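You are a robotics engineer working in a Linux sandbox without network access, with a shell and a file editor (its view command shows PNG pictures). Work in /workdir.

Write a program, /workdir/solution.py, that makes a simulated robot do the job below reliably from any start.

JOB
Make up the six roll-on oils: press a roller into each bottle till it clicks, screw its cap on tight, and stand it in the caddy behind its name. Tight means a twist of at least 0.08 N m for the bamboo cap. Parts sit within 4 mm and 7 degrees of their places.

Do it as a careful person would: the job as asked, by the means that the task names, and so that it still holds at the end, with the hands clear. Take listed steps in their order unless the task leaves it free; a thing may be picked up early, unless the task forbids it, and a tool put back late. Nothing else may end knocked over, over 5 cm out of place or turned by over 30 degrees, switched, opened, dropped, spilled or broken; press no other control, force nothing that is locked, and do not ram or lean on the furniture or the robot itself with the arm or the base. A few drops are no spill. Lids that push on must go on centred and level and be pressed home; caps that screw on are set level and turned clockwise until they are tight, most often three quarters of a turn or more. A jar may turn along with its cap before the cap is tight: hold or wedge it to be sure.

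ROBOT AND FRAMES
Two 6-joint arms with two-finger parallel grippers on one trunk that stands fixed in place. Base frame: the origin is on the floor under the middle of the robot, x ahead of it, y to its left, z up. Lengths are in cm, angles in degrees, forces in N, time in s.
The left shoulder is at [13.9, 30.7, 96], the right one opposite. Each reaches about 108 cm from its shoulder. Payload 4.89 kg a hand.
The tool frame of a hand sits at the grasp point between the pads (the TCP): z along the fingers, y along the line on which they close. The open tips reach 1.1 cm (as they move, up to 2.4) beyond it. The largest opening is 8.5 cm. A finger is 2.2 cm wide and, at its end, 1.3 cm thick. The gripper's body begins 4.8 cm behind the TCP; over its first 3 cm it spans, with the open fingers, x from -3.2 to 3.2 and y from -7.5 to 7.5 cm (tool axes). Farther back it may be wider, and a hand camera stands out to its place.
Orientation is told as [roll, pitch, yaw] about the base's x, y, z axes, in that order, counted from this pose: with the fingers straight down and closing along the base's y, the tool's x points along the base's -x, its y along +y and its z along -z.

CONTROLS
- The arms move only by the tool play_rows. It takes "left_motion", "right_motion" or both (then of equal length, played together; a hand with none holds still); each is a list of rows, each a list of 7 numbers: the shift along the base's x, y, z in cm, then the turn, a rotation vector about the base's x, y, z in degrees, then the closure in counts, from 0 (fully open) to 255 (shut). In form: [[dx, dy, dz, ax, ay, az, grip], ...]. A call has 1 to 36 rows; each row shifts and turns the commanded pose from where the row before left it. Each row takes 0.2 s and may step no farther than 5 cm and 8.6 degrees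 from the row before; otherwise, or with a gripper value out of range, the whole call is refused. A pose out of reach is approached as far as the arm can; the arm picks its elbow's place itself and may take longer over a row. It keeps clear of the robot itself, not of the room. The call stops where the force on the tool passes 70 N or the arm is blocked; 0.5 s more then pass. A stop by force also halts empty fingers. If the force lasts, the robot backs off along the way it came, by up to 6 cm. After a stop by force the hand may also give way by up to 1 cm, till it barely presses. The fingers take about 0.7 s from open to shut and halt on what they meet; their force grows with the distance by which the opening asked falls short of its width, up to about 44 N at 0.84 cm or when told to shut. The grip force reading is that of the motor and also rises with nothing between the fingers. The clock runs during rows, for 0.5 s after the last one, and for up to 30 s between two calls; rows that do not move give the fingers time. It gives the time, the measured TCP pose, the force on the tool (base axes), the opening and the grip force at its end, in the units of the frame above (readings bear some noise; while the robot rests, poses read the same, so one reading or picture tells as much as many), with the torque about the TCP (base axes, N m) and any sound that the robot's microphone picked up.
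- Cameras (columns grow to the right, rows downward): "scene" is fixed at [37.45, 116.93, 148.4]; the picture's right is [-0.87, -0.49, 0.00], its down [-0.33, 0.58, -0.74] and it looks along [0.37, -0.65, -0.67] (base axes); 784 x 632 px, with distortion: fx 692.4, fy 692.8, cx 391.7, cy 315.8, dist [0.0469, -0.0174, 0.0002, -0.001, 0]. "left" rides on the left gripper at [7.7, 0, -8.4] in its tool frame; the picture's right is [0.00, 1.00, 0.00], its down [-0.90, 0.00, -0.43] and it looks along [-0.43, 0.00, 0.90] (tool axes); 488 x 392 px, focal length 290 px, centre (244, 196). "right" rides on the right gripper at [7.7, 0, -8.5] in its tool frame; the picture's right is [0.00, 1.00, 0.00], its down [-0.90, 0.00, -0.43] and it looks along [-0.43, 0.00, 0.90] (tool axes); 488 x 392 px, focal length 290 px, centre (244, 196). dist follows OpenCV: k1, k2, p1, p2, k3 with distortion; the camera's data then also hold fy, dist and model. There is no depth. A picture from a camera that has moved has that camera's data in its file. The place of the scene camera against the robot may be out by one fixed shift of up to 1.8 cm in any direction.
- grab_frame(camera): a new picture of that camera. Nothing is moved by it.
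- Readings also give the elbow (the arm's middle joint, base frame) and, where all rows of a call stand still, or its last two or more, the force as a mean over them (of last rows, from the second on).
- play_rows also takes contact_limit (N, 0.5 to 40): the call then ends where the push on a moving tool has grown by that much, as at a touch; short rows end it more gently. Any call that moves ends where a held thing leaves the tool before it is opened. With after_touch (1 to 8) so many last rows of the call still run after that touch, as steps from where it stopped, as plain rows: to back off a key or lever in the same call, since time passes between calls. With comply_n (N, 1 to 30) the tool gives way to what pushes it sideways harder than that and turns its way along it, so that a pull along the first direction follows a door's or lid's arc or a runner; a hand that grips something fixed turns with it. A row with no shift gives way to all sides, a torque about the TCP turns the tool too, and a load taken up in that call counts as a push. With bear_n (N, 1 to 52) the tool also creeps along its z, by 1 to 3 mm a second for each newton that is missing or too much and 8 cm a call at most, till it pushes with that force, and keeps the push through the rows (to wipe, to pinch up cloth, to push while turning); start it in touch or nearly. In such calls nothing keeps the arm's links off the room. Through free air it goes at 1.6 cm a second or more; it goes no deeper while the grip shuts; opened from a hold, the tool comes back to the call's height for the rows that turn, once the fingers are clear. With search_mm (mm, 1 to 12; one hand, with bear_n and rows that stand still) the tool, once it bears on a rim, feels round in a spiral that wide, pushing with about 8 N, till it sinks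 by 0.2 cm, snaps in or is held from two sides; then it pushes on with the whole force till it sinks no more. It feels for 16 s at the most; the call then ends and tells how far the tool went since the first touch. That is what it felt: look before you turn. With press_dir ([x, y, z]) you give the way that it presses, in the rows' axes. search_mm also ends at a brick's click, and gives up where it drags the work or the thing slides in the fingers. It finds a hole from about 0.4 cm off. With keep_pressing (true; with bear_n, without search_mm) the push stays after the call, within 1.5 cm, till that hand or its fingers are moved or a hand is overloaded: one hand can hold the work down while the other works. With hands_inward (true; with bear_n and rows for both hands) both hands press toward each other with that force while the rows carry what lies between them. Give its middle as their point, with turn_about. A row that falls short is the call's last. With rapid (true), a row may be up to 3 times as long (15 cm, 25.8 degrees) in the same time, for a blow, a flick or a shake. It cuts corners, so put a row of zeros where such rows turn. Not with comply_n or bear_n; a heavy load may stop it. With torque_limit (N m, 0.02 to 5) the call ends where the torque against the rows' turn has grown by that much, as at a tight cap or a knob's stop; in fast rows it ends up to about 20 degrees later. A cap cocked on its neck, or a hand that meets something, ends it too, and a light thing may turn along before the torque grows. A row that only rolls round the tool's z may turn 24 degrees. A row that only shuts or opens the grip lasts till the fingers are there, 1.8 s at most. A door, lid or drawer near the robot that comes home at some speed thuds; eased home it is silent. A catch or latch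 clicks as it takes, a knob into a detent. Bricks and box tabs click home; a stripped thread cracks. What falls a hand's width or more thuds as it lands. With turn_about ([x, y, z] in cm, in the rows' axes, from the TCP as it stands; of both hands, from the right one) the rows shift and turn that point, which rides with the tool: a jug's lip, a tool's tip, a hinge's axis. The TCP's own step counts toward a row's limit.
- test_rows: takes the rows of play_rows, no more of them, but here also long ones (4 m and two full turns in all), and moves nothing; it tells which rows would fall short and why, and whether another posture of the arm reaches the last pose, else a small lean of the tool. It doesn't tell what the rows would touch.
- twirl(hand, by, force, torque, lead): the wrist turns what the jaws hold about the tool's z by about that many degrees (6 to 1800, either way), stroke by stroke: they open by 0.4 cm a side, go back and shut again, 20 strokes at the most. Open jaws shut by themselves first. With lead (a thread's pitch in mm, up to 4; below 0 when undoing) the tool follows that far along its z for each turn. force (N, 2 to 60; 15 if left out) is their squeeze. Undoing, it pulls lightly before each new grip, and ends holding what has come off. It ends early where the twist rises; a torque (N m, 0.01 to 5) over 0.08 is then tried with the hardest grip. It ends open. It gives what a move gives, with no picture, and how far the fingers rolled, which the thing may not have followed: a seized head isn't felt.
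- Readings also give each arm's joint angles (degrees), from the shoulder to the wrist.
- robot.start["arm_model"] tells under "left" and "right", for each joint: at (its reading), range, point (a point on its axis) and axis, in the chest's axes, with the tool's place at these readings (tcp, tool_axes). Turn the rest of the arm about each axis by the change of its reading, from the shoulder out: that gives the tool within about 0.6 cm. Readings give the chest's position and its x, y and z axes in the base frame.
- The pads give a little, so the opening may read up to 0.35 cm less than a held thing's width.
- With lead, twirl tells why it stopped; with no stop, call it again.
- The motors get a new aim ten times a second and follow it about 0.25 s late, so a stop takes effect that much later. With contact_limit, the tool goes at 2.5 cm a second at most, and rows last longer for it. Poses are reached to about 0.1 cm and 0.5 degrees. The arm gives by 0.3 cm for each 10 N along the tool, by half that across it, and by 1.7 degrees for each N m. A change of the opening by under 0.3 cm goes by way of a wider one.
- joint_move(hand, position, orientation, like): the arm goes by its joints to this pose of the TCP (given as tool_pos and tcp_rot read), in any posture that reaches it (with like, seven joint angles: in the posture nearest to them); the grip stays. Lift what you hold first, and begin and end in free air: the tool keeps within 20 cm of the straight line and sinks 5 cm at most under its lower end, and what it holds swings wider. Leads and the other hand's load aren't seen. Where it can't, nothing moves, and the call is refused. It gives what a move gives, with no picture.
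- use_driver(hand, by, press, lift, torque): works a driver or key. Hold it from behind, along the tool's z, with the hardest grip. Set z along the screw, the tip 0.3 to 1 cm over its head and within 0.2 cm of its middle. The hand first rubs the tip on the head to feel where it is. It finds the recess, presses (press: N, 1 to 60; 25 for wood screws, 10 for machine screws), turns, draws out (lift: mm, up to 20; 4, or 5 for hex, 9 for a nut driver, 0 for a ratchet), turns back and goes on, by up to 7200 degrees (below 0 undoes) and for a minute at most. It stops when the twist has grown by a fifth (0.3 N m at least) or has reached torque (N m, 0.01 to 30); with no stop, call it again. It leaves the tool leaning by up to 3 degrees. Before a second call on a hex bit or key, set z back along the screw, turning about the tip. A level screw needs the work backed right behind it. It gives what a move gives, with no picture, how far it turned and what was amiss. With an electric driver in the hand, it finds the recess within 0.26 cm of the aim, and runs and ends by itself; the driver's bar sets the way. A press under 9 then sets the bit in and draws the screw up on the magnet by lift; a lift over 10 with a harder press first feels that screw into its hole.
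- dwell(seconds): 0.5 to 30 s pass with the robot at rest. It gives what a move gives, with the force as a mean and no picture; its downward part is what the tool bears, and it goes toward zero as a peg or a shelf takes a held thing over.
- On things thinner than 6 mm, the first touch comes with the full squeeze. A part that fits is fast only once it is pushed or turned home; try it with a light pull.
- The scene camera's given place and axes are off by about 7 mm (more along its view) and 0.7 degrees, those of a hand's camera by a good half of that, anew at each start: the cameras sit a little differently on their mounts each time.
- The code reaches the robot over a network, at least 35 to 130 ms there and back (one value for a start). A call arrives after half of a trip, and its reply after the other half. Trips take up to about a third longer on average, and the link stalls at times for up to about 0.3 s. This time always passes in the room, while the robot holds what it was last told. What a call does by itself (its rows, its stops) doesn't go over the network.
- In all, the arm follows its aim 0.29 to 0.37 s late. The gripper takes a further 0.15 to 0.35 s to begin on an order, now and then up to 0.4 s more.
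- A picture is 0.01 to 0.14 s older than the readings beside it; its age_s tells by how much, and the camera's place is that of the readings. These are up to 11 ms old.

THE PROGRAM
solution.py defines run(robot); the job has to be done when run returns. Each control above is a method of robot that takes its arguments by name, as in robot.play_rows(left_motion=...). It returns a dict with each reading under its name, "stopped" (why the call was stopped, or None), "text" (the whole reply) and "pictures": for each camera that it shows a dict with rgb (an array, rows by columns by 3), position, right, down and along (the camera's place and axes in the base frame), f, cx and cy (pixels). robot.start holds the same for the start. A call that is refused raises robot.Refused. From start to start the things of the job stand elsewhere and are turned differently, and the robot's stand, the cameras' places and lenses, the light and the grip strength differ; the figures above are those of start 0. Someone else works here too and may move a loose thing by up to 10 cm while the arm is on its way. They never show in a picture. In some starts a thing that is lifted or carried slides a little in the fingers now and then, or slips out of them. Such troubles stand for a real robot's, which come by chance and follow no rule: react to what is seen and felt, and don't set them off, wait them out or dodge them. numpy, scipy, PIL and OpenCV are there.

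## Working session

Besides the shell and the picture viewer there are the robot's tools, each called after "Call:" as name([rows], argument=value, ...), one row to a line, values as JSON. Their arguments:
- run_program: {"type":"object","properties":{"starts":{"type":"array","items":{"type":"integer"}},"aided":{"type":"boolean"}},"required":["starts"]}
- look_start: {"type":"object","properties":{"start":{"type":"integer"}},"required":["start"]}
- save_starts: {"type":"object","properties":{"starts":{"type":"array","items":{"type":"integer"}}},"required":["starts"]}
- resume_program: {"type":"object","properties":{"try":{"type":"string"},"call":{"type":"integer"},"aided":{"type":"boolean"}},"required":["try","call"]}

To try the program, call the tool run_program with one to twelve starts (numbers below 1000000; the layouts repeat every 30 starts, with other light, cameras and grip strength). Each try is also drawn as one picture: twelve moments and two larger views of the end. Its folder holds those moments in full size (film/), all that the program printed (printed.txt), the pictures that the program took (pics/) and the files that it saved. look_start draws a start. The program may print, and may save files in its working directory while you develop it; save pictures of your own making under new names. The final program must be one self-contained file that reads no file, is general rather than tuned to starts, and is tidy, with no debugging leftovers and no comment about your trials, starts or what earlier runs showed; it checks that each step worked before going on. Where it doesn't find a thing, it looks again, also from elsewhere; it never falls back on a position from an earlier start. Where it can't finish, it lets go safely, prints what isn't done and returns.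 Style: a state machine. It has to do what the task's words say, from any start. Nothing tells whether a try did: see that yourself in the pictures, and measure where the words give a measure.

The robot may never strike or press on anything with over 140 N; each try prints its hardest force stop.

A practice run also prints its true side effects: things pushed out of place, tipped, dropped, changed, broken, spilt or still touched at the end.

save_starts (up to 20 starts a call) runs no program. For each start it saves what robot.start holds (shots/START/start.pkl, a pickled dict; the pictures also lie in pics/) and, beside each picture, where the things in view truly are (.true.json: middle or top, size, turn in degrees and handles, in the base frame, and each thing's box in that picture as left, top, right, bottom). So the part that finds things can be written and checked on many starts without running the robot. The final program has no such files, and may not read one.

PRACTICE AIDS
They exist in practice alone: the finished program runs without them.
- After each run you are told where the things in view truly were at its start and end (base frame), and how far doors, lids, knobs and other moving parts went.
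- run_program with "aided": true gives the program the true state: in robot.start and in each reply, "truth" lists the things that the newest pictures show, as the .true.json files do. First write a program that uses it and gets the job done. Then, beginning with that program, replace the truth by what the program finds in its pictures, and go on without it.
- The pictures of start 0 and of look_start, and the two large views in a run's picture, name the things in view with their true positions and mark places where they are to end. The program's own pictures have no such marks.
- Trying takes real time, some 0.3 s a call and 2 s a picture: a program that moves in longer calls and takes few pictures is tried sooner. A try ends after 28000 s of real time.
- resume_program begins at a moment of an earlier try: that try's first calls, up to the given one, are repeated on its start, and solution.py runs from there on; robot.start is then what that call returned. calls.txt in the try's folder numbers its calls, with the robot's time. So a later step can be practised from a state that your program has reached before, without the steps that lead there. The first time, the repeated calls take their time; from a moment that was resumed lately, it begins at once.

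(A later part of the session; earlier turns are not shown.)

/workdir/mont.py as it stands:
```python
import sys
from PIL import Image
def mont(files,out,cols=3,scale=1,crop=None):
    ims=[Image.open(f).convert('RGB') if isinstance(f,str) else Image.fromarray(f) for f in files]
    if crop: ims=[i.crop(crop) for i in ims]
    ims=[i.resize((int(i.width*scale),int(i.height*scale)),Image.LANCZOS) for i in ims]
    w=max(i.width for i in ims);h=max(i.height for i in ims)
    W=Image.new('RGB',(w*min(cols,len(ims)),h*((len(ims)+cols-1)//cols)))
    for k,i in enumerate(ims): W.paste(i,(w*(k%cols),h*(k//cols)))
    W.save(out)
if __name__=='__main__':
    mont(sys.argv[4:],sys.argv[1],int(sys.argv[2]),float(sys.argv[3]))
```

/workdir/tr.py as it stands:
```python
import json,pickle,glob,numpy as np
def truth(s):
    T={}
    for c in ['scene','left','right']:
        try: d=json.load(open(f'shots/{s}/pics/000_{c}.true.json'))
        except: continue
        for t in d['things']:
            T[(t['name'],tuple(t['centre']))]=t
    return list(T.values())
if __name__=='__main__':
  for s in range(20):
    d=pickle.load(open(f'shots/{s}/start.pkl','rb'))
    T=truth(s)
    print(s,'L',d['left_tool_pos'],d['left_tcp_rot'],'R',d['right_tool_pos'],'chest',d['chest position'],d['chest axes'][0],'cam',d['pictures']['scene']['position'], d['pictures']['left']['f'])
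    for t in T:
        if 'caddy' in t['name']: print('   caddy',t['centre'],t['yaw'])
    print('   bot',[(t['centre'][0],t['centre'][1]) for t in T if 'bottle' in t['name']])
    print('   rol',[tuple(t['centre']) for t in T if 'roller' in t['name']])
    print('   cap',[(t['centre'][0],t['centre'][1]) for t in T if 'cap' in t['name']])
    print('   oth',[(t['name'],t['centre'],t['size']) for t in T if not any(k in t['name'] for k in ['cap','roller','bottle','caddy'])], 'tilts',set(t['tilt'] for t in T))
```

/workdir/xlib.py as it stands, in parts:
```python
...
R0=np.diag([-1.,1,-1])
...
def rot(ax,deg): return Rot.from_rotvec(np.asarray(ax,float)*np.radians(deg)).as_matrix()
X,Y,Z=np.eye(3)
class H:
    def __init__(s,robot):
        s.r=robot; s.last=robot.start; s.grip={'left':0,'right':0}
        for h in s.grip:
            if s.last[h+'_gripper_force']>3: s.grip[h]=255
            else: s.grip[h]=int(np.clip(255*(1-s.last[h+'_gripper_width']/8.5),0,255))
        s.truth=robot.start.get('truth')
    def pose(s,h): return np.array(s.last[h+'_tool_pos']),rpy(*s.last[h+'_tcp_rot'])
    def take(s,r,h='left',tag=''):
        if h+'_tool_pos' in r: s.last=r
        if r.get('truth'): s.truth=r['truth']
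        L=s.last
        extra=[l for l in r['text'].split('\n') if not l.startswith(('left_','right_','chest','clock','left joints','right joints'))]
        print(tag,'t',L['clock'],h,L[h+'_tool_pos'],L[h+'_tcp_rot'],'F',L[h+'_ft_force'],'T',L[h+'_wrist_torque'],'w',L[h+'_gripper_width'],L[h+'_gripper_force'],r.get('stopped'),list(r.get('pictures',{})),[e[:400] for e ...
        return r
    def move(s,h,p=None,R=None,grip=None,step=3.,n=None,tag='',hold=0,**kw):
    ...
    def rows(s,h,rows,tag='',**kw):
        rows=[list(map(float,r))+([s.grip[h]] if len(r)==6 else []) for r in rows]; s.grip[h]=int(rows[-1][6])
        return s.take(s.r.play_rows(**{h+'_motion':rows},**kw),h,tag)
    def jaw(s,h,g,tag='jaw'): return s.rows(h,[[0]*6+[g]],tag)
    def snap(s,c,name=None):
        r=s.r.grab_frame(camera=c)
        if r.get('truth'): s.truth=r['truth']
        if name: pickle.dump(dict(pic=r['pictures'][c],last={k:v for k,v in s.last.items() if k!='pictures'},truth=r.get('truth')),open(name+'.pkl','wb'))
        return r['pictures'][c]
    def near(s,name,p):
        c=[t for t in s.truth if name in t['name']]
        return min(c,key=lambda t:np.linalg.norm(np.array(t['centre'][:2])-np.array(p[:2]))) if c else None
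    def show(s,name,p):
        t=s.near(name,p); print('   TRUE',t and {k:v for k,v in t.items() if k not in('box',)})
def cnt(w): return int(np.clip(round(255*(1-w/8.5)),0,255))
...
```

View /workdir/v/a.png

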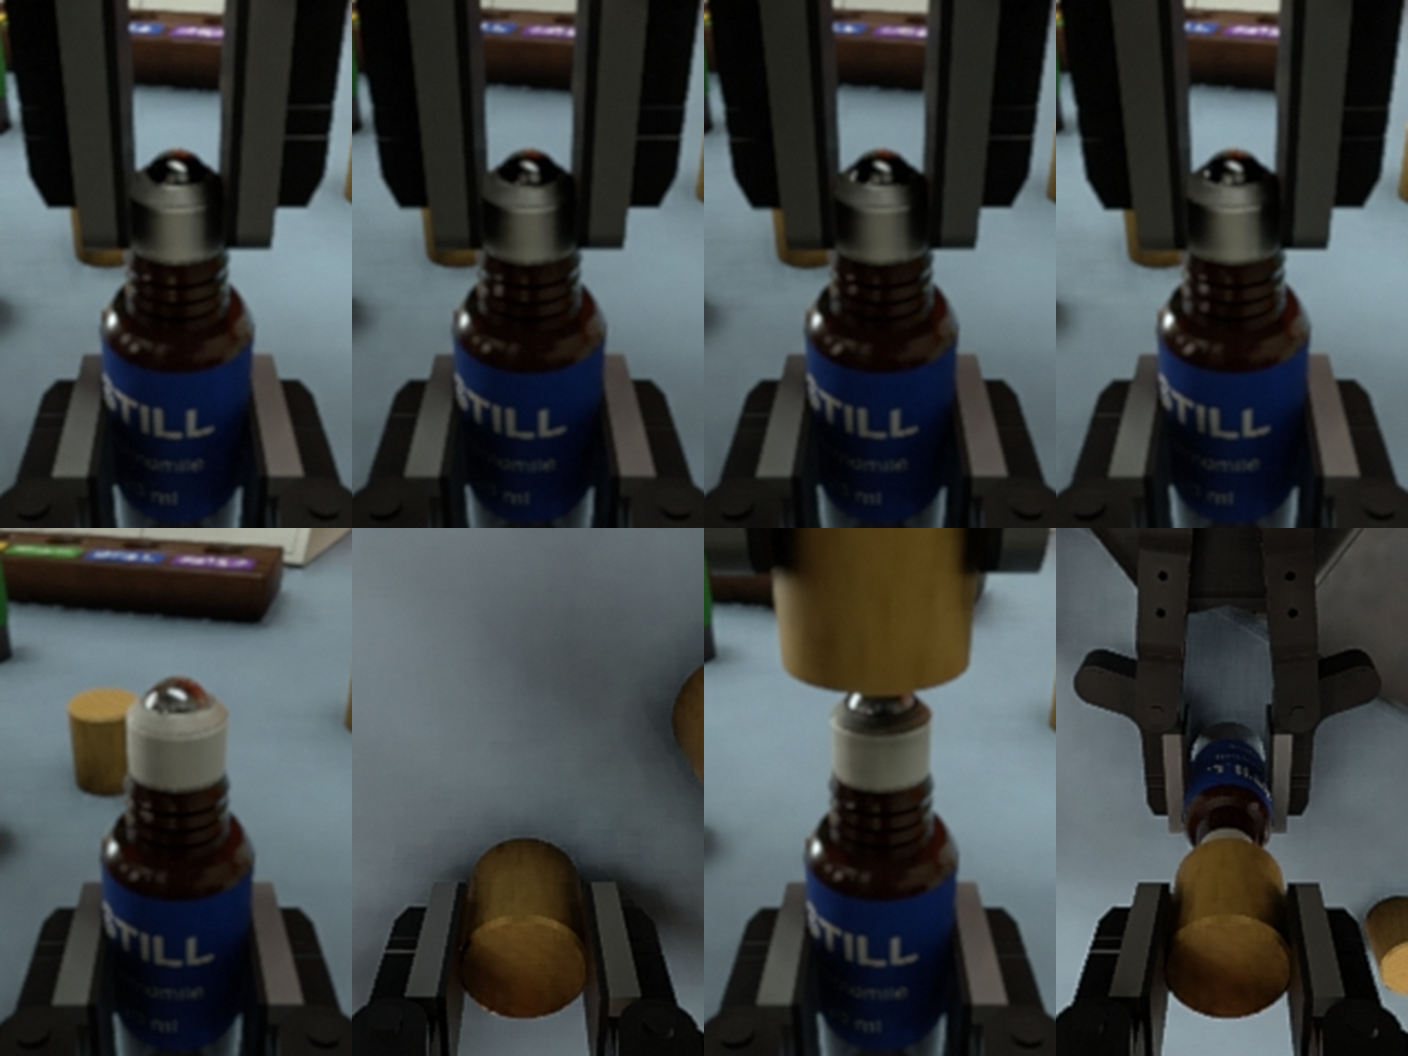

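```bash
cd /workdir; cat > e4.py <<'E'
def run(robot):
    h=H(robot)
    b=[64,21]
    h.rows('left',[[.12,0.04,-.7,0,0,0]]+[[0]*6]*3,'hold')
    h.rows('left',[[0,0,-.3,0,0,0]]*12,'d',contact_limit=3); h.snap('right','c1');h.show('cap',b)
    h.rows('left',[[0]*6]*4,'bear',bear_n=5); h.snap('right','c2');h.show('cap',b)
    for i in range(14):
        r=h.rows('left',[[0,0,0,0,0,-7.5]]*3,'turn',bear_n=4); h.show('cap',b)
        if abs(r['left_wrist_torque'][2])>.2 or r['stopped']: break
    h.snap('right','c3');h.show('cap',b);h.show('blue',b)
    r=robot.twirl(hand='left',by=720,force=30,torque=0.15,lead=2.5); h.take(r)
    h.snap('right','c4');h.show('cap',b);h.show('blue',b)
E
cat xlib.py e4.py > solution.py
```

```text
(no output)
```

Call:
resume_program(try="runs/004_start0", call=77, aided=true)

```text
start 0: the program ran to its end; ended at 176 s after 22 calls; force stops 0; side effects: ro bottle blue is still touched; picture: runs/005_start0/film.png
truly, at the start (base frame, cm): walnut oil caddy middle [91.2, 49.1, 75.6], turned -76.0 degrees; red roll-on bottle middle [77.2, 55.4, 77.7], turned -46.0 degrees; orange roll-on bottle middle [65.9, 48.5, 77.7], turned 58.0 degrees; yellow roll-on bottle middle [73.1, 47.9, 77.7], turned 28.0 degrees; green roll-on bottle middle [79.8, 41.8, 77.7], turned 107.0 degrees; blue roll-on bottle middle [66.8, 57.6, 77.7], turned -114.0 degrees; purple roll-on bottle middle [75.2, 60.9, 77.7], turned -91.0 degrees; roller insert middle [63.6, 73.8, 75.1], turned -122.0 degrees; bamboo cap middle [72.9, 29.1, 75.6], turned -96.0 degrees; roller insert middle [80.1, 60.6, 75.1], turned 129.0 degrees; bamboo cap middle [67.0, 30.8, 75.6], turned -120.0 degrees; roller insert middle [92.6, 73.6, 75.1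], turned 145.0 degrees; bamboo cap middle [73.8, 13.0, 75.6], turned -70.0 degrees; roller insert middle [92.8, 77.1, 75.1], turned -95.0 degrees; bamboo cap middle [67.6, 43.1, 75.6], turned -103.0 degrees; roller insert middle [83.2, 97.0, 75.1], turned 85.0 degrees
truly, at the end (base frame, cm): walnut oil caddy middle [91.2, 49.1, 75.6], turned -76.0 degrees; red roll-on bottle middle [77.2, 55.4, 77.7], turned -46.0 degrees; orange roll-on bottle middle [65.9, 48.5, 77.7], turned 58.0 degrees; yellow roll-on bottle middle [73.1, 47.9, 77.7], turned 28.0 degrees; green roll-on bottle middle [79.8, 41.8, 77.7], turned 107.0 degrees; blue roll-on bottle middle [64.0, 21.0, 77.7], turned -85.0 degrees; purple roll-on bottle middle [75.2, 60.9, 77.7], turned -91.0 degrees; roller insert middle [64.0, 21.0, 81.7], turned -93.0 degrees; bamboo cap middle [64.0, 21.0, 81.9], turned -95.0 degrees; roller insert middle [80.1, 60.6, 75.1], turned 129.0 degrees; bamboo cap middle [67.0, 30.8, 75.6], turned -120.0 degrees; roller insert middle [92.6, 73.6, 75.1], turned 145.0 degrees; bamboo cap middle [73.8, 13.0, 75.6], turned -70.0 degrees; roller insert middle [92.8, 77.1, 75.1], turned -95.0 degrees; bamboo cap middle [67.6, 43.1, 75.6], turned -103.0 degrees; roller insert middle [83.2, 97.0, 75.1], turned 85.0 degrees
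ot_top_z': [80.7, 83.8]}
turn t 122.0 left [64.05, 20.95, 84.41] [-0.2, 0.0, 177.1] F [0.9, 1.6, 2.7] T [0.02, -0.07, 0.01] w 2.55 44.1 None [] ['left hand out of reach, approached as far as the arm can: row 1 (row 1: joint 6 at its end (1 is at the shoulder); short by 0.0 cm and 7.0 degrees)']
   TRUE {'name': 'bamboo cap', 'centre': [64.0, 21.0, 82.3], 'size': [2.6, 2.6, 3.1], 'yaw': 50.0, 'tilt': 0, 'foot_top_z': [80.7, 83.8]}
turn t 123.0 left [64.04, 20.95, 84.41] [-0.2, 0.0, 177.1] F [1.6, 1.8, 2.4] T [-0.01, -0.05, 0.01] w 2.55 43.9 None [] ['left hand out of reach, approached as far as the arm can: row 1 (row 1: joint 6 at its end (1 is at the shoulder); short by 0.0 cm and 7.0 degrees)']
   TRUE {'name': 'bamboo cap', 'centre': [64.0, 21.0, 82.3], 'size': [2.6, 2.6, 3.1], 'yaw': 50.0, 'tilt': 0, 'foot_top_z': [80.7, 83.8]}
turn t 124.0 left [64.04, 20.95, 84.41] [-0.2, 0.0, 177.1] F [0.8, 0.6, 3.2] T [0.01, -0.05, 0.04] w 2.55 43.5 None [] ['left hand out of reach, approached as far as the arm can: row 1 (row 1: joint 6 at its end (1 is at the shoulder); short by 0.0 cm and 7.0 degrees)']
   TRUE {'name': 'bamboo cap', 'centre': [64.0, 21.0, 82.3], 'size': [2.6, 2.6, 3.1], 'yaw': 50.0, 'tilt': 0, 'foot_top_z': [80.7, 83.8]}
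turn t 125.0 left [64.04, 20.95, 84.41] [-0.2, 0.0, 177.1] F [0.9, 1.4, 2.8] T [0.01, -0.01, 0.0] w 2.55 43.8 None [] ['left hand out of reach, approached as far as the arm can: row 1 (row 1: joint 6 at its end (1 is at the shoulder); short by 0.0 cm and 7.0 degrees)']
   TRUE {'name': 'bamboo cap', 'centre': [64.0, 21.0, 82.3], 'size': [2.6, 2.6, 3.1], 'yaw': 50.0, 'tilt': 0, 'foot_top_z': [80.7, 83.8]}
   TRUE {'name': 'bamboo cap', 'centre': [64.0, 21.0, 82.3], 'size': [2.6, 2.6, 3.1], 'yaw': 50.0, 'tilt': 0, 'foot_top_z': [80.7, 83.8]}
   TRUE {'name': 'blue roll-on bottle', 'centre': [64.0, 21.0, 77.7], 'size': [2.6, 2.6, 7.4], 'yaw': -85.0, 'tilt': 0, 'foot_top_z': [74.0, 81.4]}
 t 175.4 left [64.06, 20.99, 84.1] [-0.2, -0.2, -98.4] F [-0.2, 0.1, 0.0] T [0.01, 0.04, -0.03] w 3.87 0.0 the twist at the wrist rose to the torque asked for [] ['fingers rolled: 463.0', 'strokes: 5', 'stopped: the twist at the wrist rose to the torque asked for']
   TRUE {'name': 'bamboo cap', 'centre': [64.0, 21.0, 81.9], 'size': [2.6, 2.6, 3.1], 'yaw': -95.0, 'tilt': 0, 'foot_top_z': [80.3, 83.4]}
   TRUE {'name': 'blue roll-on bottle', 'centre': [64.0, 21.0, 77.7], 'size': [2.6, 2.6, 7.4], 'yaw': -85.0, 'tilt': 0, 'foot_top_z': [74.0, 81.4]}
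```

```bash
cd /workdir; d=$(ls -d runs/* | tail -1); echo $d; cut -c1-420 $d/printed.txt | sed "s/'name': //; s/'size': [^]]*], //" | head -50 | grep -v '^left_\|^right_\|^chest'; tail -1 $d/calls.txt; python3 -c "
import glob,mont
f=sorted(glob.glob('$d/pics/*right.png'))[-4:]
print(f)
mont.mont(f,'v/a.png',4,2.2,(164,70,324,310))"
```

```text
runs/005_start0
hold t 103.2 left [64.04, 21.09, 86.25] [0.1, 0.1, 30.1] F [-0.4, -0.8, 0.0] T [0.01, -0.02, -0.02] w 2.55 43.6 None [] []
d t 105.1 left [64.08, 21.02, 85.04] [0.1, 0.1, 30.1] F [-0.8, -0.6, 0.2] T [-0.01, 0.02, -0.02] w 2.55 43.3 stopped in row 6 (left hand): the force on the tool changed by as much as was asked; the commanded pose now lies on the row's line, as far along as the tool got [] ["stopped in row 6 (left hand): the force on the tool changed by as much as was asked; the commanded pose now lies on the row's line, as far along 
   TRUE {'bamboo cap', 'centre': [64.1, 21.0, 82.9], 'yaw': -96.0, 'tilt': 0, 'foot_top_z': [81.3, 84.5]}
bear t 106.9 left [64.05, 20.99, 84.58] [0.1, 0.1, 30.1] F [-1.5, -0.3, 0.5] T [-0.07, 0.04, -0.04] w 2.55 43.7 None [] []
   TRUE {'bamboo cap', 'centre': [64.1, 21.0, 82.5], 'yaw': -97.0, 'tilt': 0, 'foot_top_z': [80.9, 84.0]}
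turn t 108.4 left [64.04, 21.0, 84.56] [0.0, 0.1, 7.8] F [-2.3, 1.0, 4.1] T [0.04, 0.05, -0.02] w 2.55 43.4 None [] []
   TRUE {'bamboo cap', 'centre': [64.1, 21.0, 82.4], 'yaw': -119.0, 'tilt': 0, 'foot_top_z': [80.9, 84.0]}
turn t 109.8 left [64.05, 21.01, 84.54] [-0.1, 0.1, -15.0] F [-1.8, 0.5, 3.3] T [0.0, 0.05, 0.0] w 2.55 44.0 None [] []
   TRUE {'bamboo cap', 'centre': [64.1, 21.0, 82.4], 'yaw': -142.0, 'tilt': 0, 'foot_top_z': [80.8, 84.0]}
turn t 111.3 left [64.05, 21.02, 84.53] [-0.1, 0.1, -37.4] F [-1.5, -0.1, 4.4] T [-0.03, 0.06, -0.01] w 2.55 44.0 None [] []
   TRUE {'bamboo cap', 'centre': [64.1, 21.0, 82.4], 'yaw': -164.0, 'tilt': 0, 'foot_top_z': [80.8, 84.0]}
turn t 112.7 left [64.06, 21.03, 84.51] [-0.1, 0.1, -60.1] F [-1.2, -0.1, 4.1] T [0.01, 0.02, 0.0] w 2.55 43.9 None [] []
   TRUE {'bamboo cap', 'centre': [64.1, 21.0, 82.4], 'yaw': 173.0, 'tilt': 0, 'foot_top_z': [80.8, 83.9]}
turn t 114.1 left [64.07, 21.04, 84.49] [-0.2, 0.0, -82.4] F [-1.0, -0.1, 5.0] T [0.0, 0.04, 0.03] w 2.55 44.0 None [] []
   TRUE {'bamboo cap', 'centre': [64.1, 21.0, 82.4], 'yaw': 151.0, 'tilt': 0, 'foot_top_z': [80.8, 83.9]}
turn t 115.5 left [64.1, 21.03, 84.46] [-0.1, -0.1, -105.0] F [-0.6, 0.1, 4.6] T [0.03, 0.04, 0.03] w 2.55 43.6 None [] []
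   TRUE {'bamboo cap', 'centre': [64.1, 21.0, 82.3], 'yaw': 128.0, 'tilt': 0, 'foot_top_z': [80.8, 83.9]}
turn t 116.9 left [64.11, 21.03, 84.45] [-0.1, -0.1, -127.4] F [-1.4, -0.3, 4.0] T [0.0, 0.06, 0.0] w 2.55 43.8 None [] []
   TRUE {'bamboo cap', 'centre': [64.1, 21.0, 82.3], 'yaw': 106.0, 'tilt': 0, 'foot_top_z': [80.8, 83.9]}
turn t 118.4 left [64.11, 21.02, 84.43] [-0.1, -0.1, -150.0] F [-0.5, 0.0, 4.0] T [0.0, 0.03, 0.02] w 2.55 43.5 None [] []
   TRUE {'bamboo cap', 'centre': [64.1, 21.0, 82.3], 'yaw': 83.0, 'tilt': 0, 'foot_top_z': [80.7, 83.9]}
turn t 119.8 left [64.11, 21.01, 84.41] [0.0, -0.1, -172.6] F [-0.5, -0.1, 2.2] T [-0.03, 0.0, 0.0] w 2.55 43.5 None [] []
   TRUE {'bamboo cap', 'centre': [64.1, 21.0, 82.3], 'yaw': 61.0, 'tilt': 0, 'foot_top_z': [80.7, 83.8]}
turn t 121.0 left [64.05, 20.95, 84.41] [-0.2, 0.0, 177.1] F [1.0, 1.9, 3.3] T [-0.01, -0.06, 0.02] w 2.55 43.7 None [] ['left hand out of reach, approached as far as the arm can: row 2 (row 2: joint 6 at its end (1 is at the shoulder); short by 0.0 cm and 4.0 degrees)']
   TRUE {'bamboo cap', 'centre': [64.0, 21.0, 82.3], 'yaw': 50.0, 'tilt': 0, 'foot_top_z': [80.7, 83.8]}
turn t 122.0 left [64.05, 20.95, 84.41] [-0.2, 0.0, 177.1] F [0.9, 1.6, 2.7] T [0.02, -0.07, 0.01] w 2.55 44.1 None [] ['left hand out of reach, approached as far as the arm can: row 1 (row 1: joint 6 at its end (1 is at the shoulder); short by 0.0 cm and 7.0 degrees)']
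   TRUE {'bamboo cap', 'centre': [64.0, 21.0, 82.3], 'yaw': 50.0, 'tilt': 0, 'foot_top_z': [80.7, 83.8]}
turn t 123.0 left [64.04, 20.95, 84.41] [-0.2, 0.0, 177.1] F [1.6, 1.8, 2.4] T [-0.01, -0.05, 0.01] w 2.55 43.9 None [] ['left hand out of reach, approached as far as the arm can: row 1 (row 1: joint 6 at its end (1 is at the shoulder); short by 0.0 cm and 7.0 degrees)']
   TRUE {'bamboo cap', 'centre': [64.0, 21.0, 82.3], 'yaw': 50.0, 'tilt': 0, 'foot_top_z': [80.7, 83.8]}
turn t 124.0 left [64.04, 20.95, 84.41] [-0.2, 0.0, 177.1] F [0.8, 0.6, 3.2] T [0.01, -0.05, 0.04] w 2.55 43.5 None [] ['left hand out of reach, approached as far as the arm can: row 1 (row 1: joint 6 at its end (1 is at the shoulder); short by 0.0 cm and 7.0 degrees)']
   TRUE {'bamboo cap', 'centre': [64.0, 21.0, 82.3], 'yaw': 50.0, 'tilt': 0, 'foot_top_z': [80.7, 83.8]}
turn t 125.0 left [64.04, 20.95, 84.41] [-0.2, 0.0, 177.1] F [0.9, 1.4, 2.8] T [0.01, -0.01, 0.0] w 2.55 43.8 None [] ['left hand out of reach, approached as far as the arm can: row 1 (row 1: joint 6 at its end (1 is at the shoulder); short by 0.0 cm and 7.0 degrees)']
   TRUE {'bamboo cap', 'centre': [64.0, 21.0, 82.3], 'yaw': 50.0, 'tilt': 0, 'foot_top_z': [80.7, 83.8]}
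   TRUE {'bamboo cap', 'centre': [64.0, 21.0, 82.3], 'yaw': 50.0, 'tilt': 0, 'foot_top_z': [80.7, 83.8]}
   TRUE {'blue roll-on bottle', 'centre': [64.0, 21.0, 77.7], 'yaw': -85.0, 'tilt': 0, 'foot_top_z': [74.0, 81.4]}
 t 175.4 left [64.06, 20.99, 84.1] [-0.2, -0.2, -98.4] F [-0.2, 0.1, 0.0] T [0.01, 0.04, -0.03] w 3.87 0.0 the twist at the wrist rose to the torque asked for [] ['fingers rolled: 463.0', 'strokes: 5', 'stopped: the twist at the wrist rose to the torque asked for']
   TRUE {'bamboo cap', 'centre': [64.0, 21.0, 81.9], 'yaw': -95.0, 'tilt': 0, 'foot_top_z': [80.3, 83.4]}
   TRUE {'blue roll-on bottle', 'centre': [64.0, 21.0, 77.7], 'yaw': -85.0, 'tilt': 0, 'foot_top_z': [74.0, 81.4]}
99 175.5 s grab_frame
['runs/005_start0/pics/100_right.png', 'runs/005_start0/pics/103_right.png', 'runs/005_start0/pics/120_right.png', 'runs/005_start0/pics/123_right.png']
```

View /workdir/v/a.png

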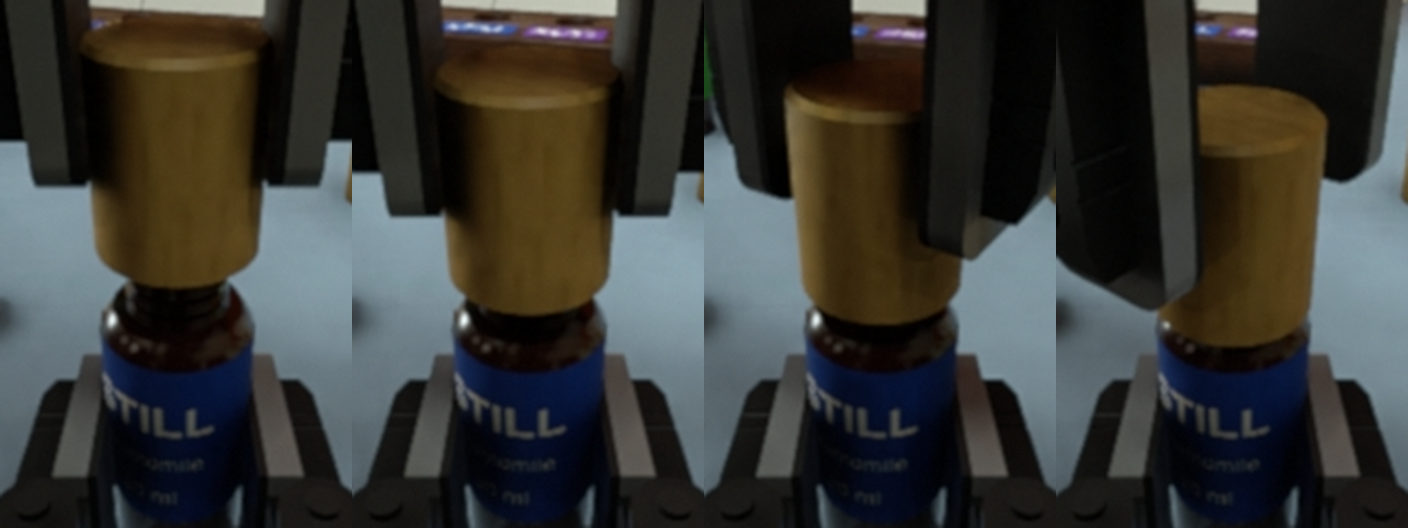

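```bash
cd /workdir; python3 - <<'E'
s=open('xlib.py').read()
s=s.replace("class H:","LOG=open('log.txt','w',buffering=1)\n_p=print\ndef print(*a): _p(*a,file=LOG)\nclass H:")
s=s.replace("print('   TRUE',t and {k:v for k,v in t.items() if k not in('box',)})","print('   TRUE',t and (t['name'][:6],t['centre'],t['yaw'],t['tilt'],t['foot_top_z']))")
s=s.replace("r.get('stopped'),list(r.get('pictures',{})),[e[:400]","[e[:130]")
open('xlib.py','w').write(s)
E
cat > e5.py <<'E'
def tq(h):
    T=[robot_.dwell(seconds=.5) for _ in range(6)]
    print('   torque',np.mean([t['left_wrist_torque'] for t in T],0)*100,np.mean([t['right_wrist_torque'] for t in T],0)*100)
def run(robot):
    global robot_; robot_=robot
    h=H(robot)
    b=[64,21]
    h.rows('left',[[0,0,0,0,0,16]]*8,'back')
    h.jaw('left',255); tq(h); h.show('cap',b)
    for i in range(12):
        r=h.rows('left',[[0,0,0,0,0,-4]]+[[0]*6]*2,'turn'); h.show('cap',b); h.show('blue',b); tq(h)
    h.jaw('left',cnt(4))
    h.rows('left',[[0,0,0,0,0,6]]*3,'back')
    h.jaw('left',255)
    h.jaw('right',cnt(4.6))
    h.rows('left',[[0,0,3,0,0,0]]*4,'up')
    h.snap('left','c1'); h.snap('right','c2')
    c=np.array([91.2,49.1]); u=np.array([np.cos(np.radians(-76)),np.sin(np.radians(-76))]); v=np.array([-u[1],u[0]])
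    p=c+u*8.25+v*1.5
    h.move('left',[p[0],p[1],93],R0,hold=3); h.snap('left','c3')
    h.move('left',[p[0],p[1],88.5],R0,hold=3); h.snap('left','c4'); h.show('blue',p)
    h.rows('left',[[0,0,-.4,0,0,0]]*12,'d',contact_limit=4); h.show('blue',p)
    h.rows('left',[[0]*6]*4,'bear',bear_n=8,search_mm=6); h.show('blue',p);h.snap('left','c5')
    for d in ([1,0],[0,1]):
      for s in (1,-1):
        h.rows('left',[[0,0,.5,0,0,0]]+[[0]*6]*2,'u') if (d,s)==([1,0],1) else None
        h.rows('left',[[.1*s*d[0],.1*s*d[1],0,0,0,0]]*3+[[0]*6]*2,'side'); h.show('blue',p); h.show('caddy',p)
        h.rows('left',[[-.1*s*d[0],-.1*s*d[1],0,0,0,0]]*3,'side')
    h.jaw('left',cnt(4)); h.rows('left',[[0,0,3,0,0,0]]*3,'up');h.snap('left','c6');h.show('blue',p)
E
cat xlib.py e5.py > solution.py
```

```text
(no output)
```

Call:
resume_program(try="runs/005_start0", call=99, aided=true)

```text
start 0: the program ran to its end; ended at 336 s after 118 calls; force stops 0; side effects: none; picture: runs/006_start0/film.png
truly, at the start (base frame, cm): walnut oil caddy middle [91.2, 49.1, 75.6], turned -76.0 degrees; red roll-on bottle middle [77.2, 55.4, 77.7], turned -46.0 degrees; orange roll-on bottle middle [65.9, 48.5, 77.7], turned 58.0 degrees; yellow roll-on bottle middle [73.1, 47.9, 77.7], turned 28.0 degrees; green roll-on bottle middle [79.8, 41.8, 77.7], turned 107.0 degrees; blue roll-on bottle middle [66.8, 57.6, 77.7], turned -114.0 degrees; purple roll-on bottle middle [75.2, 60.9, 77.7], turned -91.0 degrees; roller insert middle [63.6, 73.8, 75.1], turned -122.0 degrees; bamboo cap middle [72.9, 29.1, 75.6], turned -96.0 degrees; roller insert middle [80.1, 60.6, 75.1], turned 129.0 degrees; bamboo cap middle [67.0, 30.8, 75.6], turned -120.0 degrees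; roller insert middle [92.6, 73.6, 75.1], turned 145.0 degrees; bamboo cap middle [73.8, 13.0, 75.6], turned -70.0 degrees; roller insert middle [92.8, 77.1, 75.1], turned -95.0 degrees; bamboo cap middle [67.6, 43.1, 75.6], turned -103.0 degrees; roller insert middle [83.2, 97.0, 75.1], turned 85.0 degrees
truly, at the end (base frame, cm): walnut oil caddy middle [91.2, 49.1, 75.6], turned -76.0 degrees; red roll-on bottle middle [77.2, 55.4, 77.7], turned -46.0 degrees; orange roll-on bottle middle [65.9, 48.5, 77.7], turned 58.0 degrees; yellow roll-on bottle middle [73.1, 47.9, 77.7], turned 28.0 degrees; green roll-on bottle middle [79.8, 41.8, 77.7], turned 107.0 degrees; blue roll-on bottle middle [93.0, 40.2, 79.6], turned -85.0 degrees; purple roll-on bottle middle [75.2, 60.9, 77.7], turned -91.0 degrees; bamboo cap middle [91.1, 38.7, 83.0], turned -96.0 degrees; roller insert middle [80.1, 60.6, 75.1], turned 129.0 degrees; bamboo cap middle [67.0, 30.8, 75.6], turned -120.0 degrees; roller insert middle [92.6, 73.6, 75.1], turned 145.0 degrees; bamboo cap middle [73.8, 13.0, 75.6], turned -70.0 degrees; roller insert middle [92.8, 77.1, 75.1], turned -95.0 degrees; bamboo cap middle [67.6, 43.1, 75.6], turned -103.0 degrees; roller insert middle [83.2, 97.0, 75.1], turned 85.0 degrees; bamboo cap middle [71.7, 38.0, 75.6], turned -58.0 degrees
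```

```bash
cd /workdir; d=$(ls -d runs/* | tail -1); echo $d; cut -c1-330 $d/log.txt | awk 'NR<54 && /^turn/{print $1,$8,$9,$10,$20,$21,$22,$23;next}{print}'; tail -1 $d/calls.txt; python3 -c "
import glob,mont
f=sorted(glob.glob('$d/pics/*right.png')+glob.glob('$d/pics/*left.png'))[-6:]
mont.mont(f,'v/a.png',3,1)"
```

```text
runs/006_start0
back t 177.8 left [64.01, 20.96, 84.15] [0.1, -0.1, 29.3] F [-0.6, -0.4, 0.4] T [0.03, -0.02, -0.03] w 3.84 0.1 []
jaw t 179.3 left [64.0, 20.97, 84.16] [0.1, -0.1, 29.3] F [-1.0, 0.1, 0.1] T [0.01, 0.01, 0.02] w 2.62 43.6 []
   torque [ 2.33  0.33 -1.17] [ 2.5   0.17 -0.83]
   TRUE ('bamboo', [64.0, 21.0, 81.9], -94.0, 0, [80.3, 83.4])
turn [0.1, -0.1, 26.0] 2.62 43.8 [] 
   TRUE ('bamboo', [64.0, 21.0, 81.8], -98.0, 0, [80.3, 83.4])
   TRUE ('blue r', [64.0, 21.0, 77.7], -86.0, 0, [74.0, 81.4])
   torque [ 0.17 -1.   30.  ] [ -0.67   0.67 -31.67]
turn [0.2, 0.0, 22.0] 2.62 44.0 [] 
   TRUE ('bamboo', [64.1, 20.9, 81.9], -98.0, 0, [80.3, 83.4])
   TRUE ('blue r', [64.1, 20.9, 77.7], -86.0, 0, [74.0, 81.4])
   torque [ 5.    3.   39.17] [  5.83   5.5  -40.67]
turn [0.2, 0.0, 17.8] 2.62 43.3 [] 
   TRUE ('bamboo', [64.1, 20.9, 81.9], -98.0, 0, [80.3, 83.4])
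   TRUE ('blue r', [64.1, 20.9, 77.7], -86.0, 0, [74.0, 81.4])
   torque [ 1.    0.17 29.33] [  7.5    4.   -30.67]
turn [0.2, -0.1, 13.6] 2.57 43.9 [] 
   TRUE ('bamboo', [64.1, 21.0, 81.9], -98.0, 0, [80.3, 83.4])
   TRUE ('blue r', [64.1, 21.0, 77.7], -86.0, 0, [74.0, 81.4])
   torque [-0.67  0.17 20.33] [  4.17   0.5  -22.67]
turn [0.2, -0.1, 9.8] 2.54 43.3 [] 
   TRUE ('bamboo', [64.1, 21.0, 81.9], -98.0, 0, [80.3, 83.4])
   TRUE ('blue r', [64.1, 21.0, 77.7], -86.0, 0, [74.0, 81.4])
   torque [-1.33 -2.17 19.33] [  3.    -0.5  -19.17]
turn [0.1, -0.1, 6.1] 2.54 43.6 [] 
   TRUE ('bamboo', [64.1, 21.0, 81.8], -98.0, 0, [80.3, 83.4])
   TRUE ('blue r', [64.1, 21.0, 77.7], -86.0, 0, [74.0, 81.4])
   torque [-2.    0.83 39.67] [  1.5    0.67 -40.33]
turn [0.1, -0.1, 2.4] 2.54 44.1 [] 
   TRUE ('bamboo', [64.1, 20.9, 81.8], -99.0, 0, [80.3, 83.4])
   TRUE ('blue r', [64.1, 20.9, 77.7], -87.0, 0, [74.0, 81.4])
   torque [-2.83 -1.17 57.83] [  1.5   -0.67 -56.83]
turn [0.0, 0.0, -1.8] 2.57 44.5 [] 
   TRUE ('bamboo', [64.0, 20.9, 81.9], -103.0, 0, [80.3, 83.4])
   TRUE ('blue r', [64.0, 20.9, 77.7], -91.0, 0, [74.0, 81.4])
   torque [-2.    1.5  57.17] [  0.83   0.   -55.  ]
turn [0.0, -0.1, -5.8] 2.57 43.7 [] 
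   TRUE ('bamboo', [64.0, 20.9, 81.9], -105.0, 0, [80.3, 83.4])
   TRUE ('blue r', [64.0, 20.9, 77.7], -93.0, 0, [74.0, 81.4])
   torque [-1.    0.33 54.83] [  0.67  -2.83 -54.67]
turn [-0.1, -0.1, -9.9] 2.58 44.3 [] 
   TRUE ('bamboo', [64.0, 21.0, 81.9], -105.0, 0, [80.3, 83.4])
   TRUE ('blue r', [64.0, 21.0, 77.7], -93.0, 0, [74.0, 81.4])
   torque [-5.5   0.67 48.17] [ -3.17  -1.17 -43.83]
turn [-0.1, 0.0, -13.9] 2.58 43.7 [] 
   TRUE ('bamboo', [64.0, 20.9, 81.9], -105.0, 0, [80.3, 83.4])
   TRUE ('blue r', [64.0, 20.9, 77.7], -93.0, 0, [74.0, 81.4])
   torque [ 1.17 -0.33 40.33] [ -0.5    1.17 -37.17]
turn [-0.2, -0.1, -18.1] 2.58 43.5 [] 
   TRUE ('bamboo', [64.0, 21.0, 81.9], -105.0, 0, [80.3, 83.4])
   TRUE ('blue r', [64.0, 20.9, 77.7], -93.0, 0, [74.0, 81.4])
   torque [ 1.33 -0.5  30.5 ] [ -2.83  -1.17 -31.5 ]
jaw t 287.0 left [64.07, 20.94, 84.14] [-0.1, -0.1, -18.7] F [0.1, -0.1, -0.7] T [0.01, -0.03, -0.01] w 3.99 0.1 []
back t 288.4 left [64.07, 20.94, 84.14] [-0.1, -0.1, -0.9] F [0.1, 0.0, -0.3] T [-0.02, -0.05, -0.01] w 3.99 0.1 []
jaw t 289.8 left [64.07, 20.95, 84.15] [-0.1, -0.1, -0.9] F [-0.6, 0.6, 0.8] T [0.03, -0.02, -0.02] w 2.53 43.8 []
jaw t 291.4 right [63.01, 20.37, 77.38] [-0.1, 82.0, -149.9] F [0.6, -1.2, -0.5] T [-0.02, 0.04, -0.02] w 4.6 0.1 []
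up t 293.0 left [63.99, 20.8, 96.08] [-0.1, 0.0, -0.9] F [0.1, 0.1, -0.4] T [0.0, 0.0, -0.04] w 2.53 43.3 []
 t 297.4 left [94.55, 41.55, 93.05] [0.0, 0.0, 0.0] F [-0.6, 0.0, -0.4] T [-0.01, -0.03, -0.01] w 2.53 43.7 []
 t 299.4 left [94.81, 41.51, 88.59] [0.0, 0.0, 0.0] F [0.1, 0.0, -0.5] T [0.01, 0.05, -0.01] w 2.53 44.2 []
   TRUE ('blue r', [94.7, 41.5, 82.1], -91.0, 0, [78.4, 85.8])
d t 301.2 left [94.82, 41.48, 87.35] [0.0, 0.0, 0.0] F [0.0, -0.1, 1.1] T [-0.01, 0.0, -0.01] w 2.53 43.8 ["stopped in row 5 (left hand): the force on the tool changed by as much as was asked; the commanded pose now lies on the row's line"]
   TRUE ('blue r', [94.7, 41.5, 80.9], -91.0, 0, [77.2, 84.6])
bear t 318.6 left [94.37, 41.5, 87.18] [-0.4, -0.4, 0.6] F [-0.7, -3.5, 7.8] T [-0.35, -0.04, -0.06] w 2.53 44.0 ['the left tool went since the first touch: [-0.44, 0.03, -0.17]']
   TRUE ('blue r', [94.6, 41.4, 80.8], -92.0, 4, [77.0, 84.6])
u t 320.2 left [94.38, 41.74, 87.23] [0.0, -0.1, 0.6] F [-0.2, -1.0, 0.6] T [-0.05, 0.01, 0.01] w 2.53 44.0 []
side t 322.0 left [94.62, 41.75, 87.27] [0.0, 0.0, 0.6] F [-0.8, -0.3, 0.9] T [-0.02, 0.06, 0.02] w 2.53 43.8 []
   TRUE ('blue r', [94.8, 41.7, 80.9], -92.0, 3, [77.1, 84.7])
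   TRUE ('walnut', [91.2, 49.1, 75.6], -76.0, 0, [74.0, 77.2])
side t 323.4 left [94.36, 41.76, 87.24] [0.0, -0.2, 0.6] F [0.7, -0.7, -0.3] T [-0.02, 0.01, -0.01] w 2.53 44.0 []
side t 325.2 left [94.05, 41.77, 87.26] [-0.2, -0.3, 0.6] F [1.1, -1.5, 1.0] T [-0.12, -0.1, -0.01] w 2.53 43.8 []
   TRUE ('blue r', [94.3, 41.7, 80.9], -92.0, 3, [77.1, 84.7])
   TRUE ('walnut', [91.2, 49.1, 75.6], -76.0, 0, [74.0, 77.2])
side t 326.6 left [94.29, 41.73, 87.25] [0.0, -0.1, 0.6] F [-0.2, -1.5, 1.6] T [-0.03, 0.06, -0.01] w 2.53 44.2 []
side t 328.4 left [94.29, 41.89, 87.27] [-0.5, -0.1, 0.6] F [-0.9, -3.4, 0.8] T [-0.32, 0.07, -0.01] w 2.53 44.0 []
   TRUE ('blue r', [94.5, 41.8, 80.9], -92.0, 3, [77.1, 84.7])
   TRUE ('walnut', [91.2, 49.1, 75.6], -76.0, 0, [74.0, 77.2])
side t 329.9 left [94.3, 41.81, 87.27] [0.3, -0.1, 0.6] F [-0.5, 1.1, 2.1] T [0.15, 0.02, 0.0] w 2.53 43.3 []
side t 331.7 left [94.36, 41.45, 87.18] [0.0, -0.1, 0.6] F [-1.0, 0.8, 0.1] T [-0.02, 0.0, 0.0] w 2.53 43.9 []
   TRUE ('blue r', [94.5, 41.4, 80.8], -92.0, 3, [77.1, 84.6])
   TRUE ('walnut', [91.2, 49.1, 75.6], -76.0, 0, [74.0, 77.2])
side t 333.2 left [94.35, 41.72, 87.25] [0.0, -0.1, 0.6] F [-1.1, -0.1, 1.3] T [0.0, 0.01, 0.01] w 2.53 43.1 []
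jaw t 334.7 left [94.34, 41.71, 87.15] [0.0, -0.1, 0.6] F [0.6, -0.1, -0.6] T [0.0, 0.0, -0.03] w 4.04 0.1 []
up t 336.2 left [94.3, 41.76, 96.17] [0.0, -0.2, 0.6] F [-0.6, -0.2, -0.4] T [0.0, -0.01, 0.01] w 4.04 0.1 []
   TRUE ('blue r', [93.0, 40.2, 79.6], -85.0, 35, [75.6, 83.7])
217 336.3 s grab_frame
```

View /workdir/v/a.png

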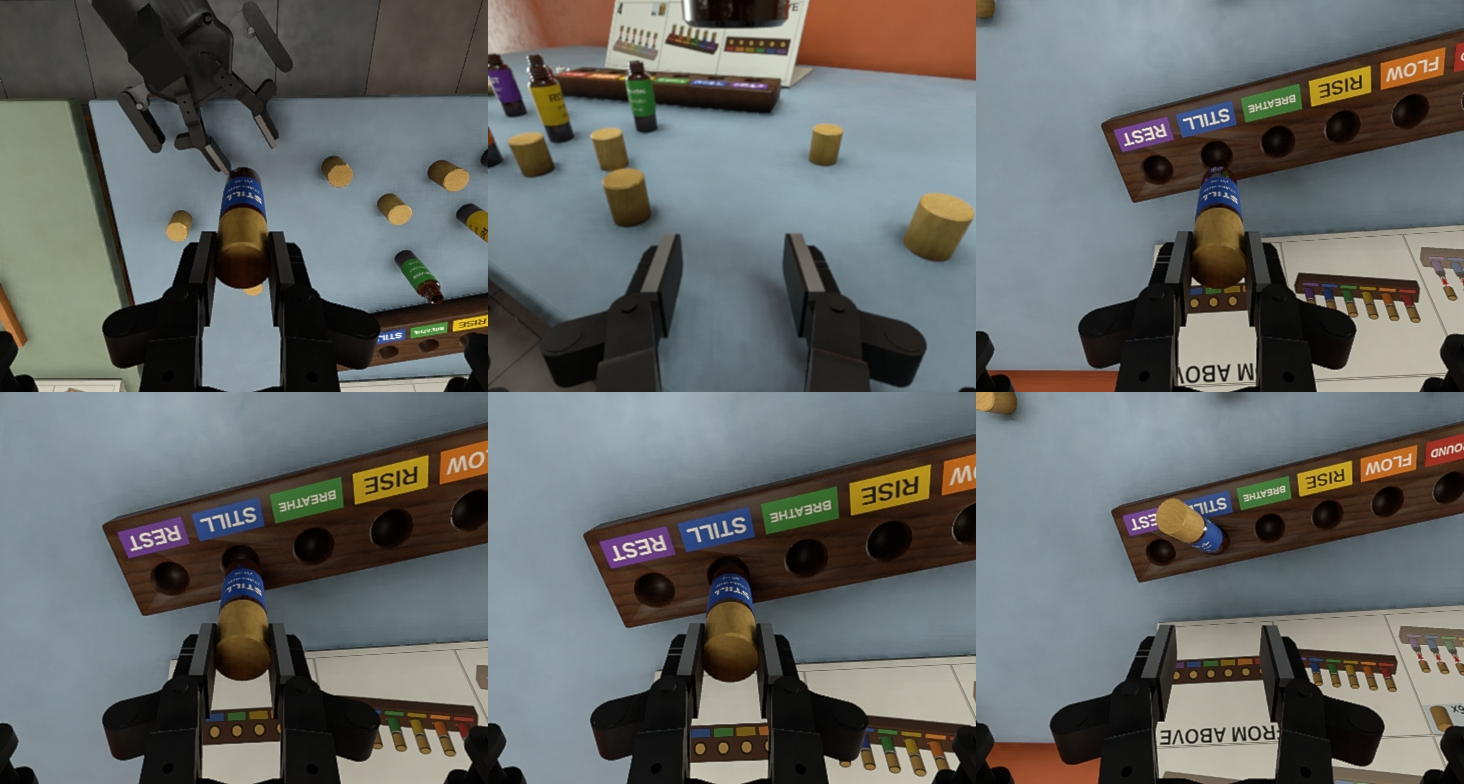

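```bash
cd /workdir
cat > e6.py <<'E'
import cv2, json
class H2(H):
    def __init__(s,robot):
        super().__init__(robot); s.cmd={h:s.pose(h) for h in ('left','right')}; s.recs=[]
    def go(s,h,p,R=None,grip=None,step=4.,hold=0,tag='',**kw):
        p0,Ra=s.cmd[h]; p=np.array(p,float); R=Ra if R is None else R
        if grip is not None: s.grip[h]=int(grip)
        rv=Rot.from_matrix(R@Ra.T).as_rotvec(degrees=True)
        n=int(max(1,np.ceil(np.linalg.norm(p-p0)/step),np.ceil(np.linalg.norm(rv)/8.4)))
        rows=[list(np.r_[(p-p0)/n,rv/n])+[s.grip[h]]]*n+[[0]*6+[s.grip[h]]]*hold
        r=s.take(s.r.play_rows(**{h+'_motion':rows},**kw),h,tag)
        s.cmd[h]=(p,R)
        if r['stopped'] or 'out of reach' in r['text']: s.cmd[h]=s.pose(h)
        else: print('     err',hold,s.pose(h)[0]-p)
        return r
    def shot(s,c,tag):
        r=s.r.grab_frame(camera=c); s.truth=r['truth']; p=r['pictures'][c]
        s.recs.append(dict(tag=tag,cam=c,pic={k:v for k,v in p.items() if k!='rgb'},png=cv2.imencode('.png',p['rgb'])[1],read={k:v for k,v in r.items() if k not in('pictures','truth','text')},last={k:v for k,v in s.last.items() if k not in('pictures','truth','text')},truth=r['truth']))
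def run(robot):
    h=H2(robot); t0=time.time()
    T0=robot.start['truth']
    try:
        for i,(p,yaw,tilt) in enumerate([((72,20,104),0,0),((72,42,104),0,0),((72,64,104),0,0),((72,86,104),0,0),((86,80,98),0,10),((88,56,98),0,10),((88,30,98),0,10),((84,42,98),70,0),((84,60,98),-70,0),((78,50,100),0,-15)]):
            h.go('left',p,rot(Z,yaw)@rot(Y,-tilt)@R0,hold=i%2*2); h.shot('left','survey')
        C=np.array([t['centre'] for t in T0 if 'caddy' not in t['name']])
        todo=[]
        for kind,n in (('bottle',3),('cap',3),('roller',3)):
            c=[t for t in T0 if kind in t['name'] and t['centre'][0]<84 and t['centre'][1]<90]
            c.sort(key=lambda t:-np.sort(np.linalg.norm(C[:,:2]-t['centre'][:2],axis=1))[1])
            todo+=[(kind,t) for t in c[:n]]
        for kind,t in todo:
            p=np.array(t['centre']); z={'bottle':80.7,'cap':77.7,'roller':77.4}[kind]
            d=C[:,:2]-p[:2]; d=d[np.argsort(np.linalg.norm(d,axis=1))[1]]
            yaw=(np.degrees(np.arctan2(d[1],d[0]))+90)%180-90; R=rot(Z,yaw)@R0
            print('=====',t['name'],p)
            h.go('left',[p[0],p[1],88],R,grip=cnt(4.2 if kind!='roller' else 3.2),hold=1); h.shot('left','over '+kind)
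            t2=h.near(t['name'],p); print('MOVED' if np.linalg.norm(np.array(t2['centre'])-p)>.2 else 'same',t2['centre']); p=np.array(t2['centre'])
            h.go('left',[p[0],p[1],88],R)
            h.go('left',[p[0],p[1],z],R,hold=2)
            h.jaw('left',255)
            def rel(tag):
                h.shot('left',tag+' '+kind); q,Rq=h.pose('left'); u=min([x for x in h.truth if t['name']==x['name']] or [t],key=lambda x:np.linalg.norm(np.array(x['centre'])-q))
                print('REL',kind,tag,Rq.T@(np.array(u['centre'])-q),u['tilt'],u['centre'],h.last['left_gripper_width'])
            rel('gripped')
            h.go('left',[p[0],p[1],91],R)
            h.go('left',[p[0]+2,p[1]+(25 if p[1]<50 else -25),91],R); rel('carried')
            h.go('left',[p[0],p[1],91],R); rel('back')
            h.go('left',[p[0],p[1],z+1],R)
            h.go('left',[p[0],p[1],z-.3],R,contact_limit=3)
            h.jaw('left',cnt(4.2)); h.go('left',[p[0],p[1],88],R)
    finally:
        pickle.dump(h.recs,open('recs.pkl','wb')); _p('real',time.time()-t0)
E
cat xlib.py e6.py > solution.py
```

```text
(no output)
```

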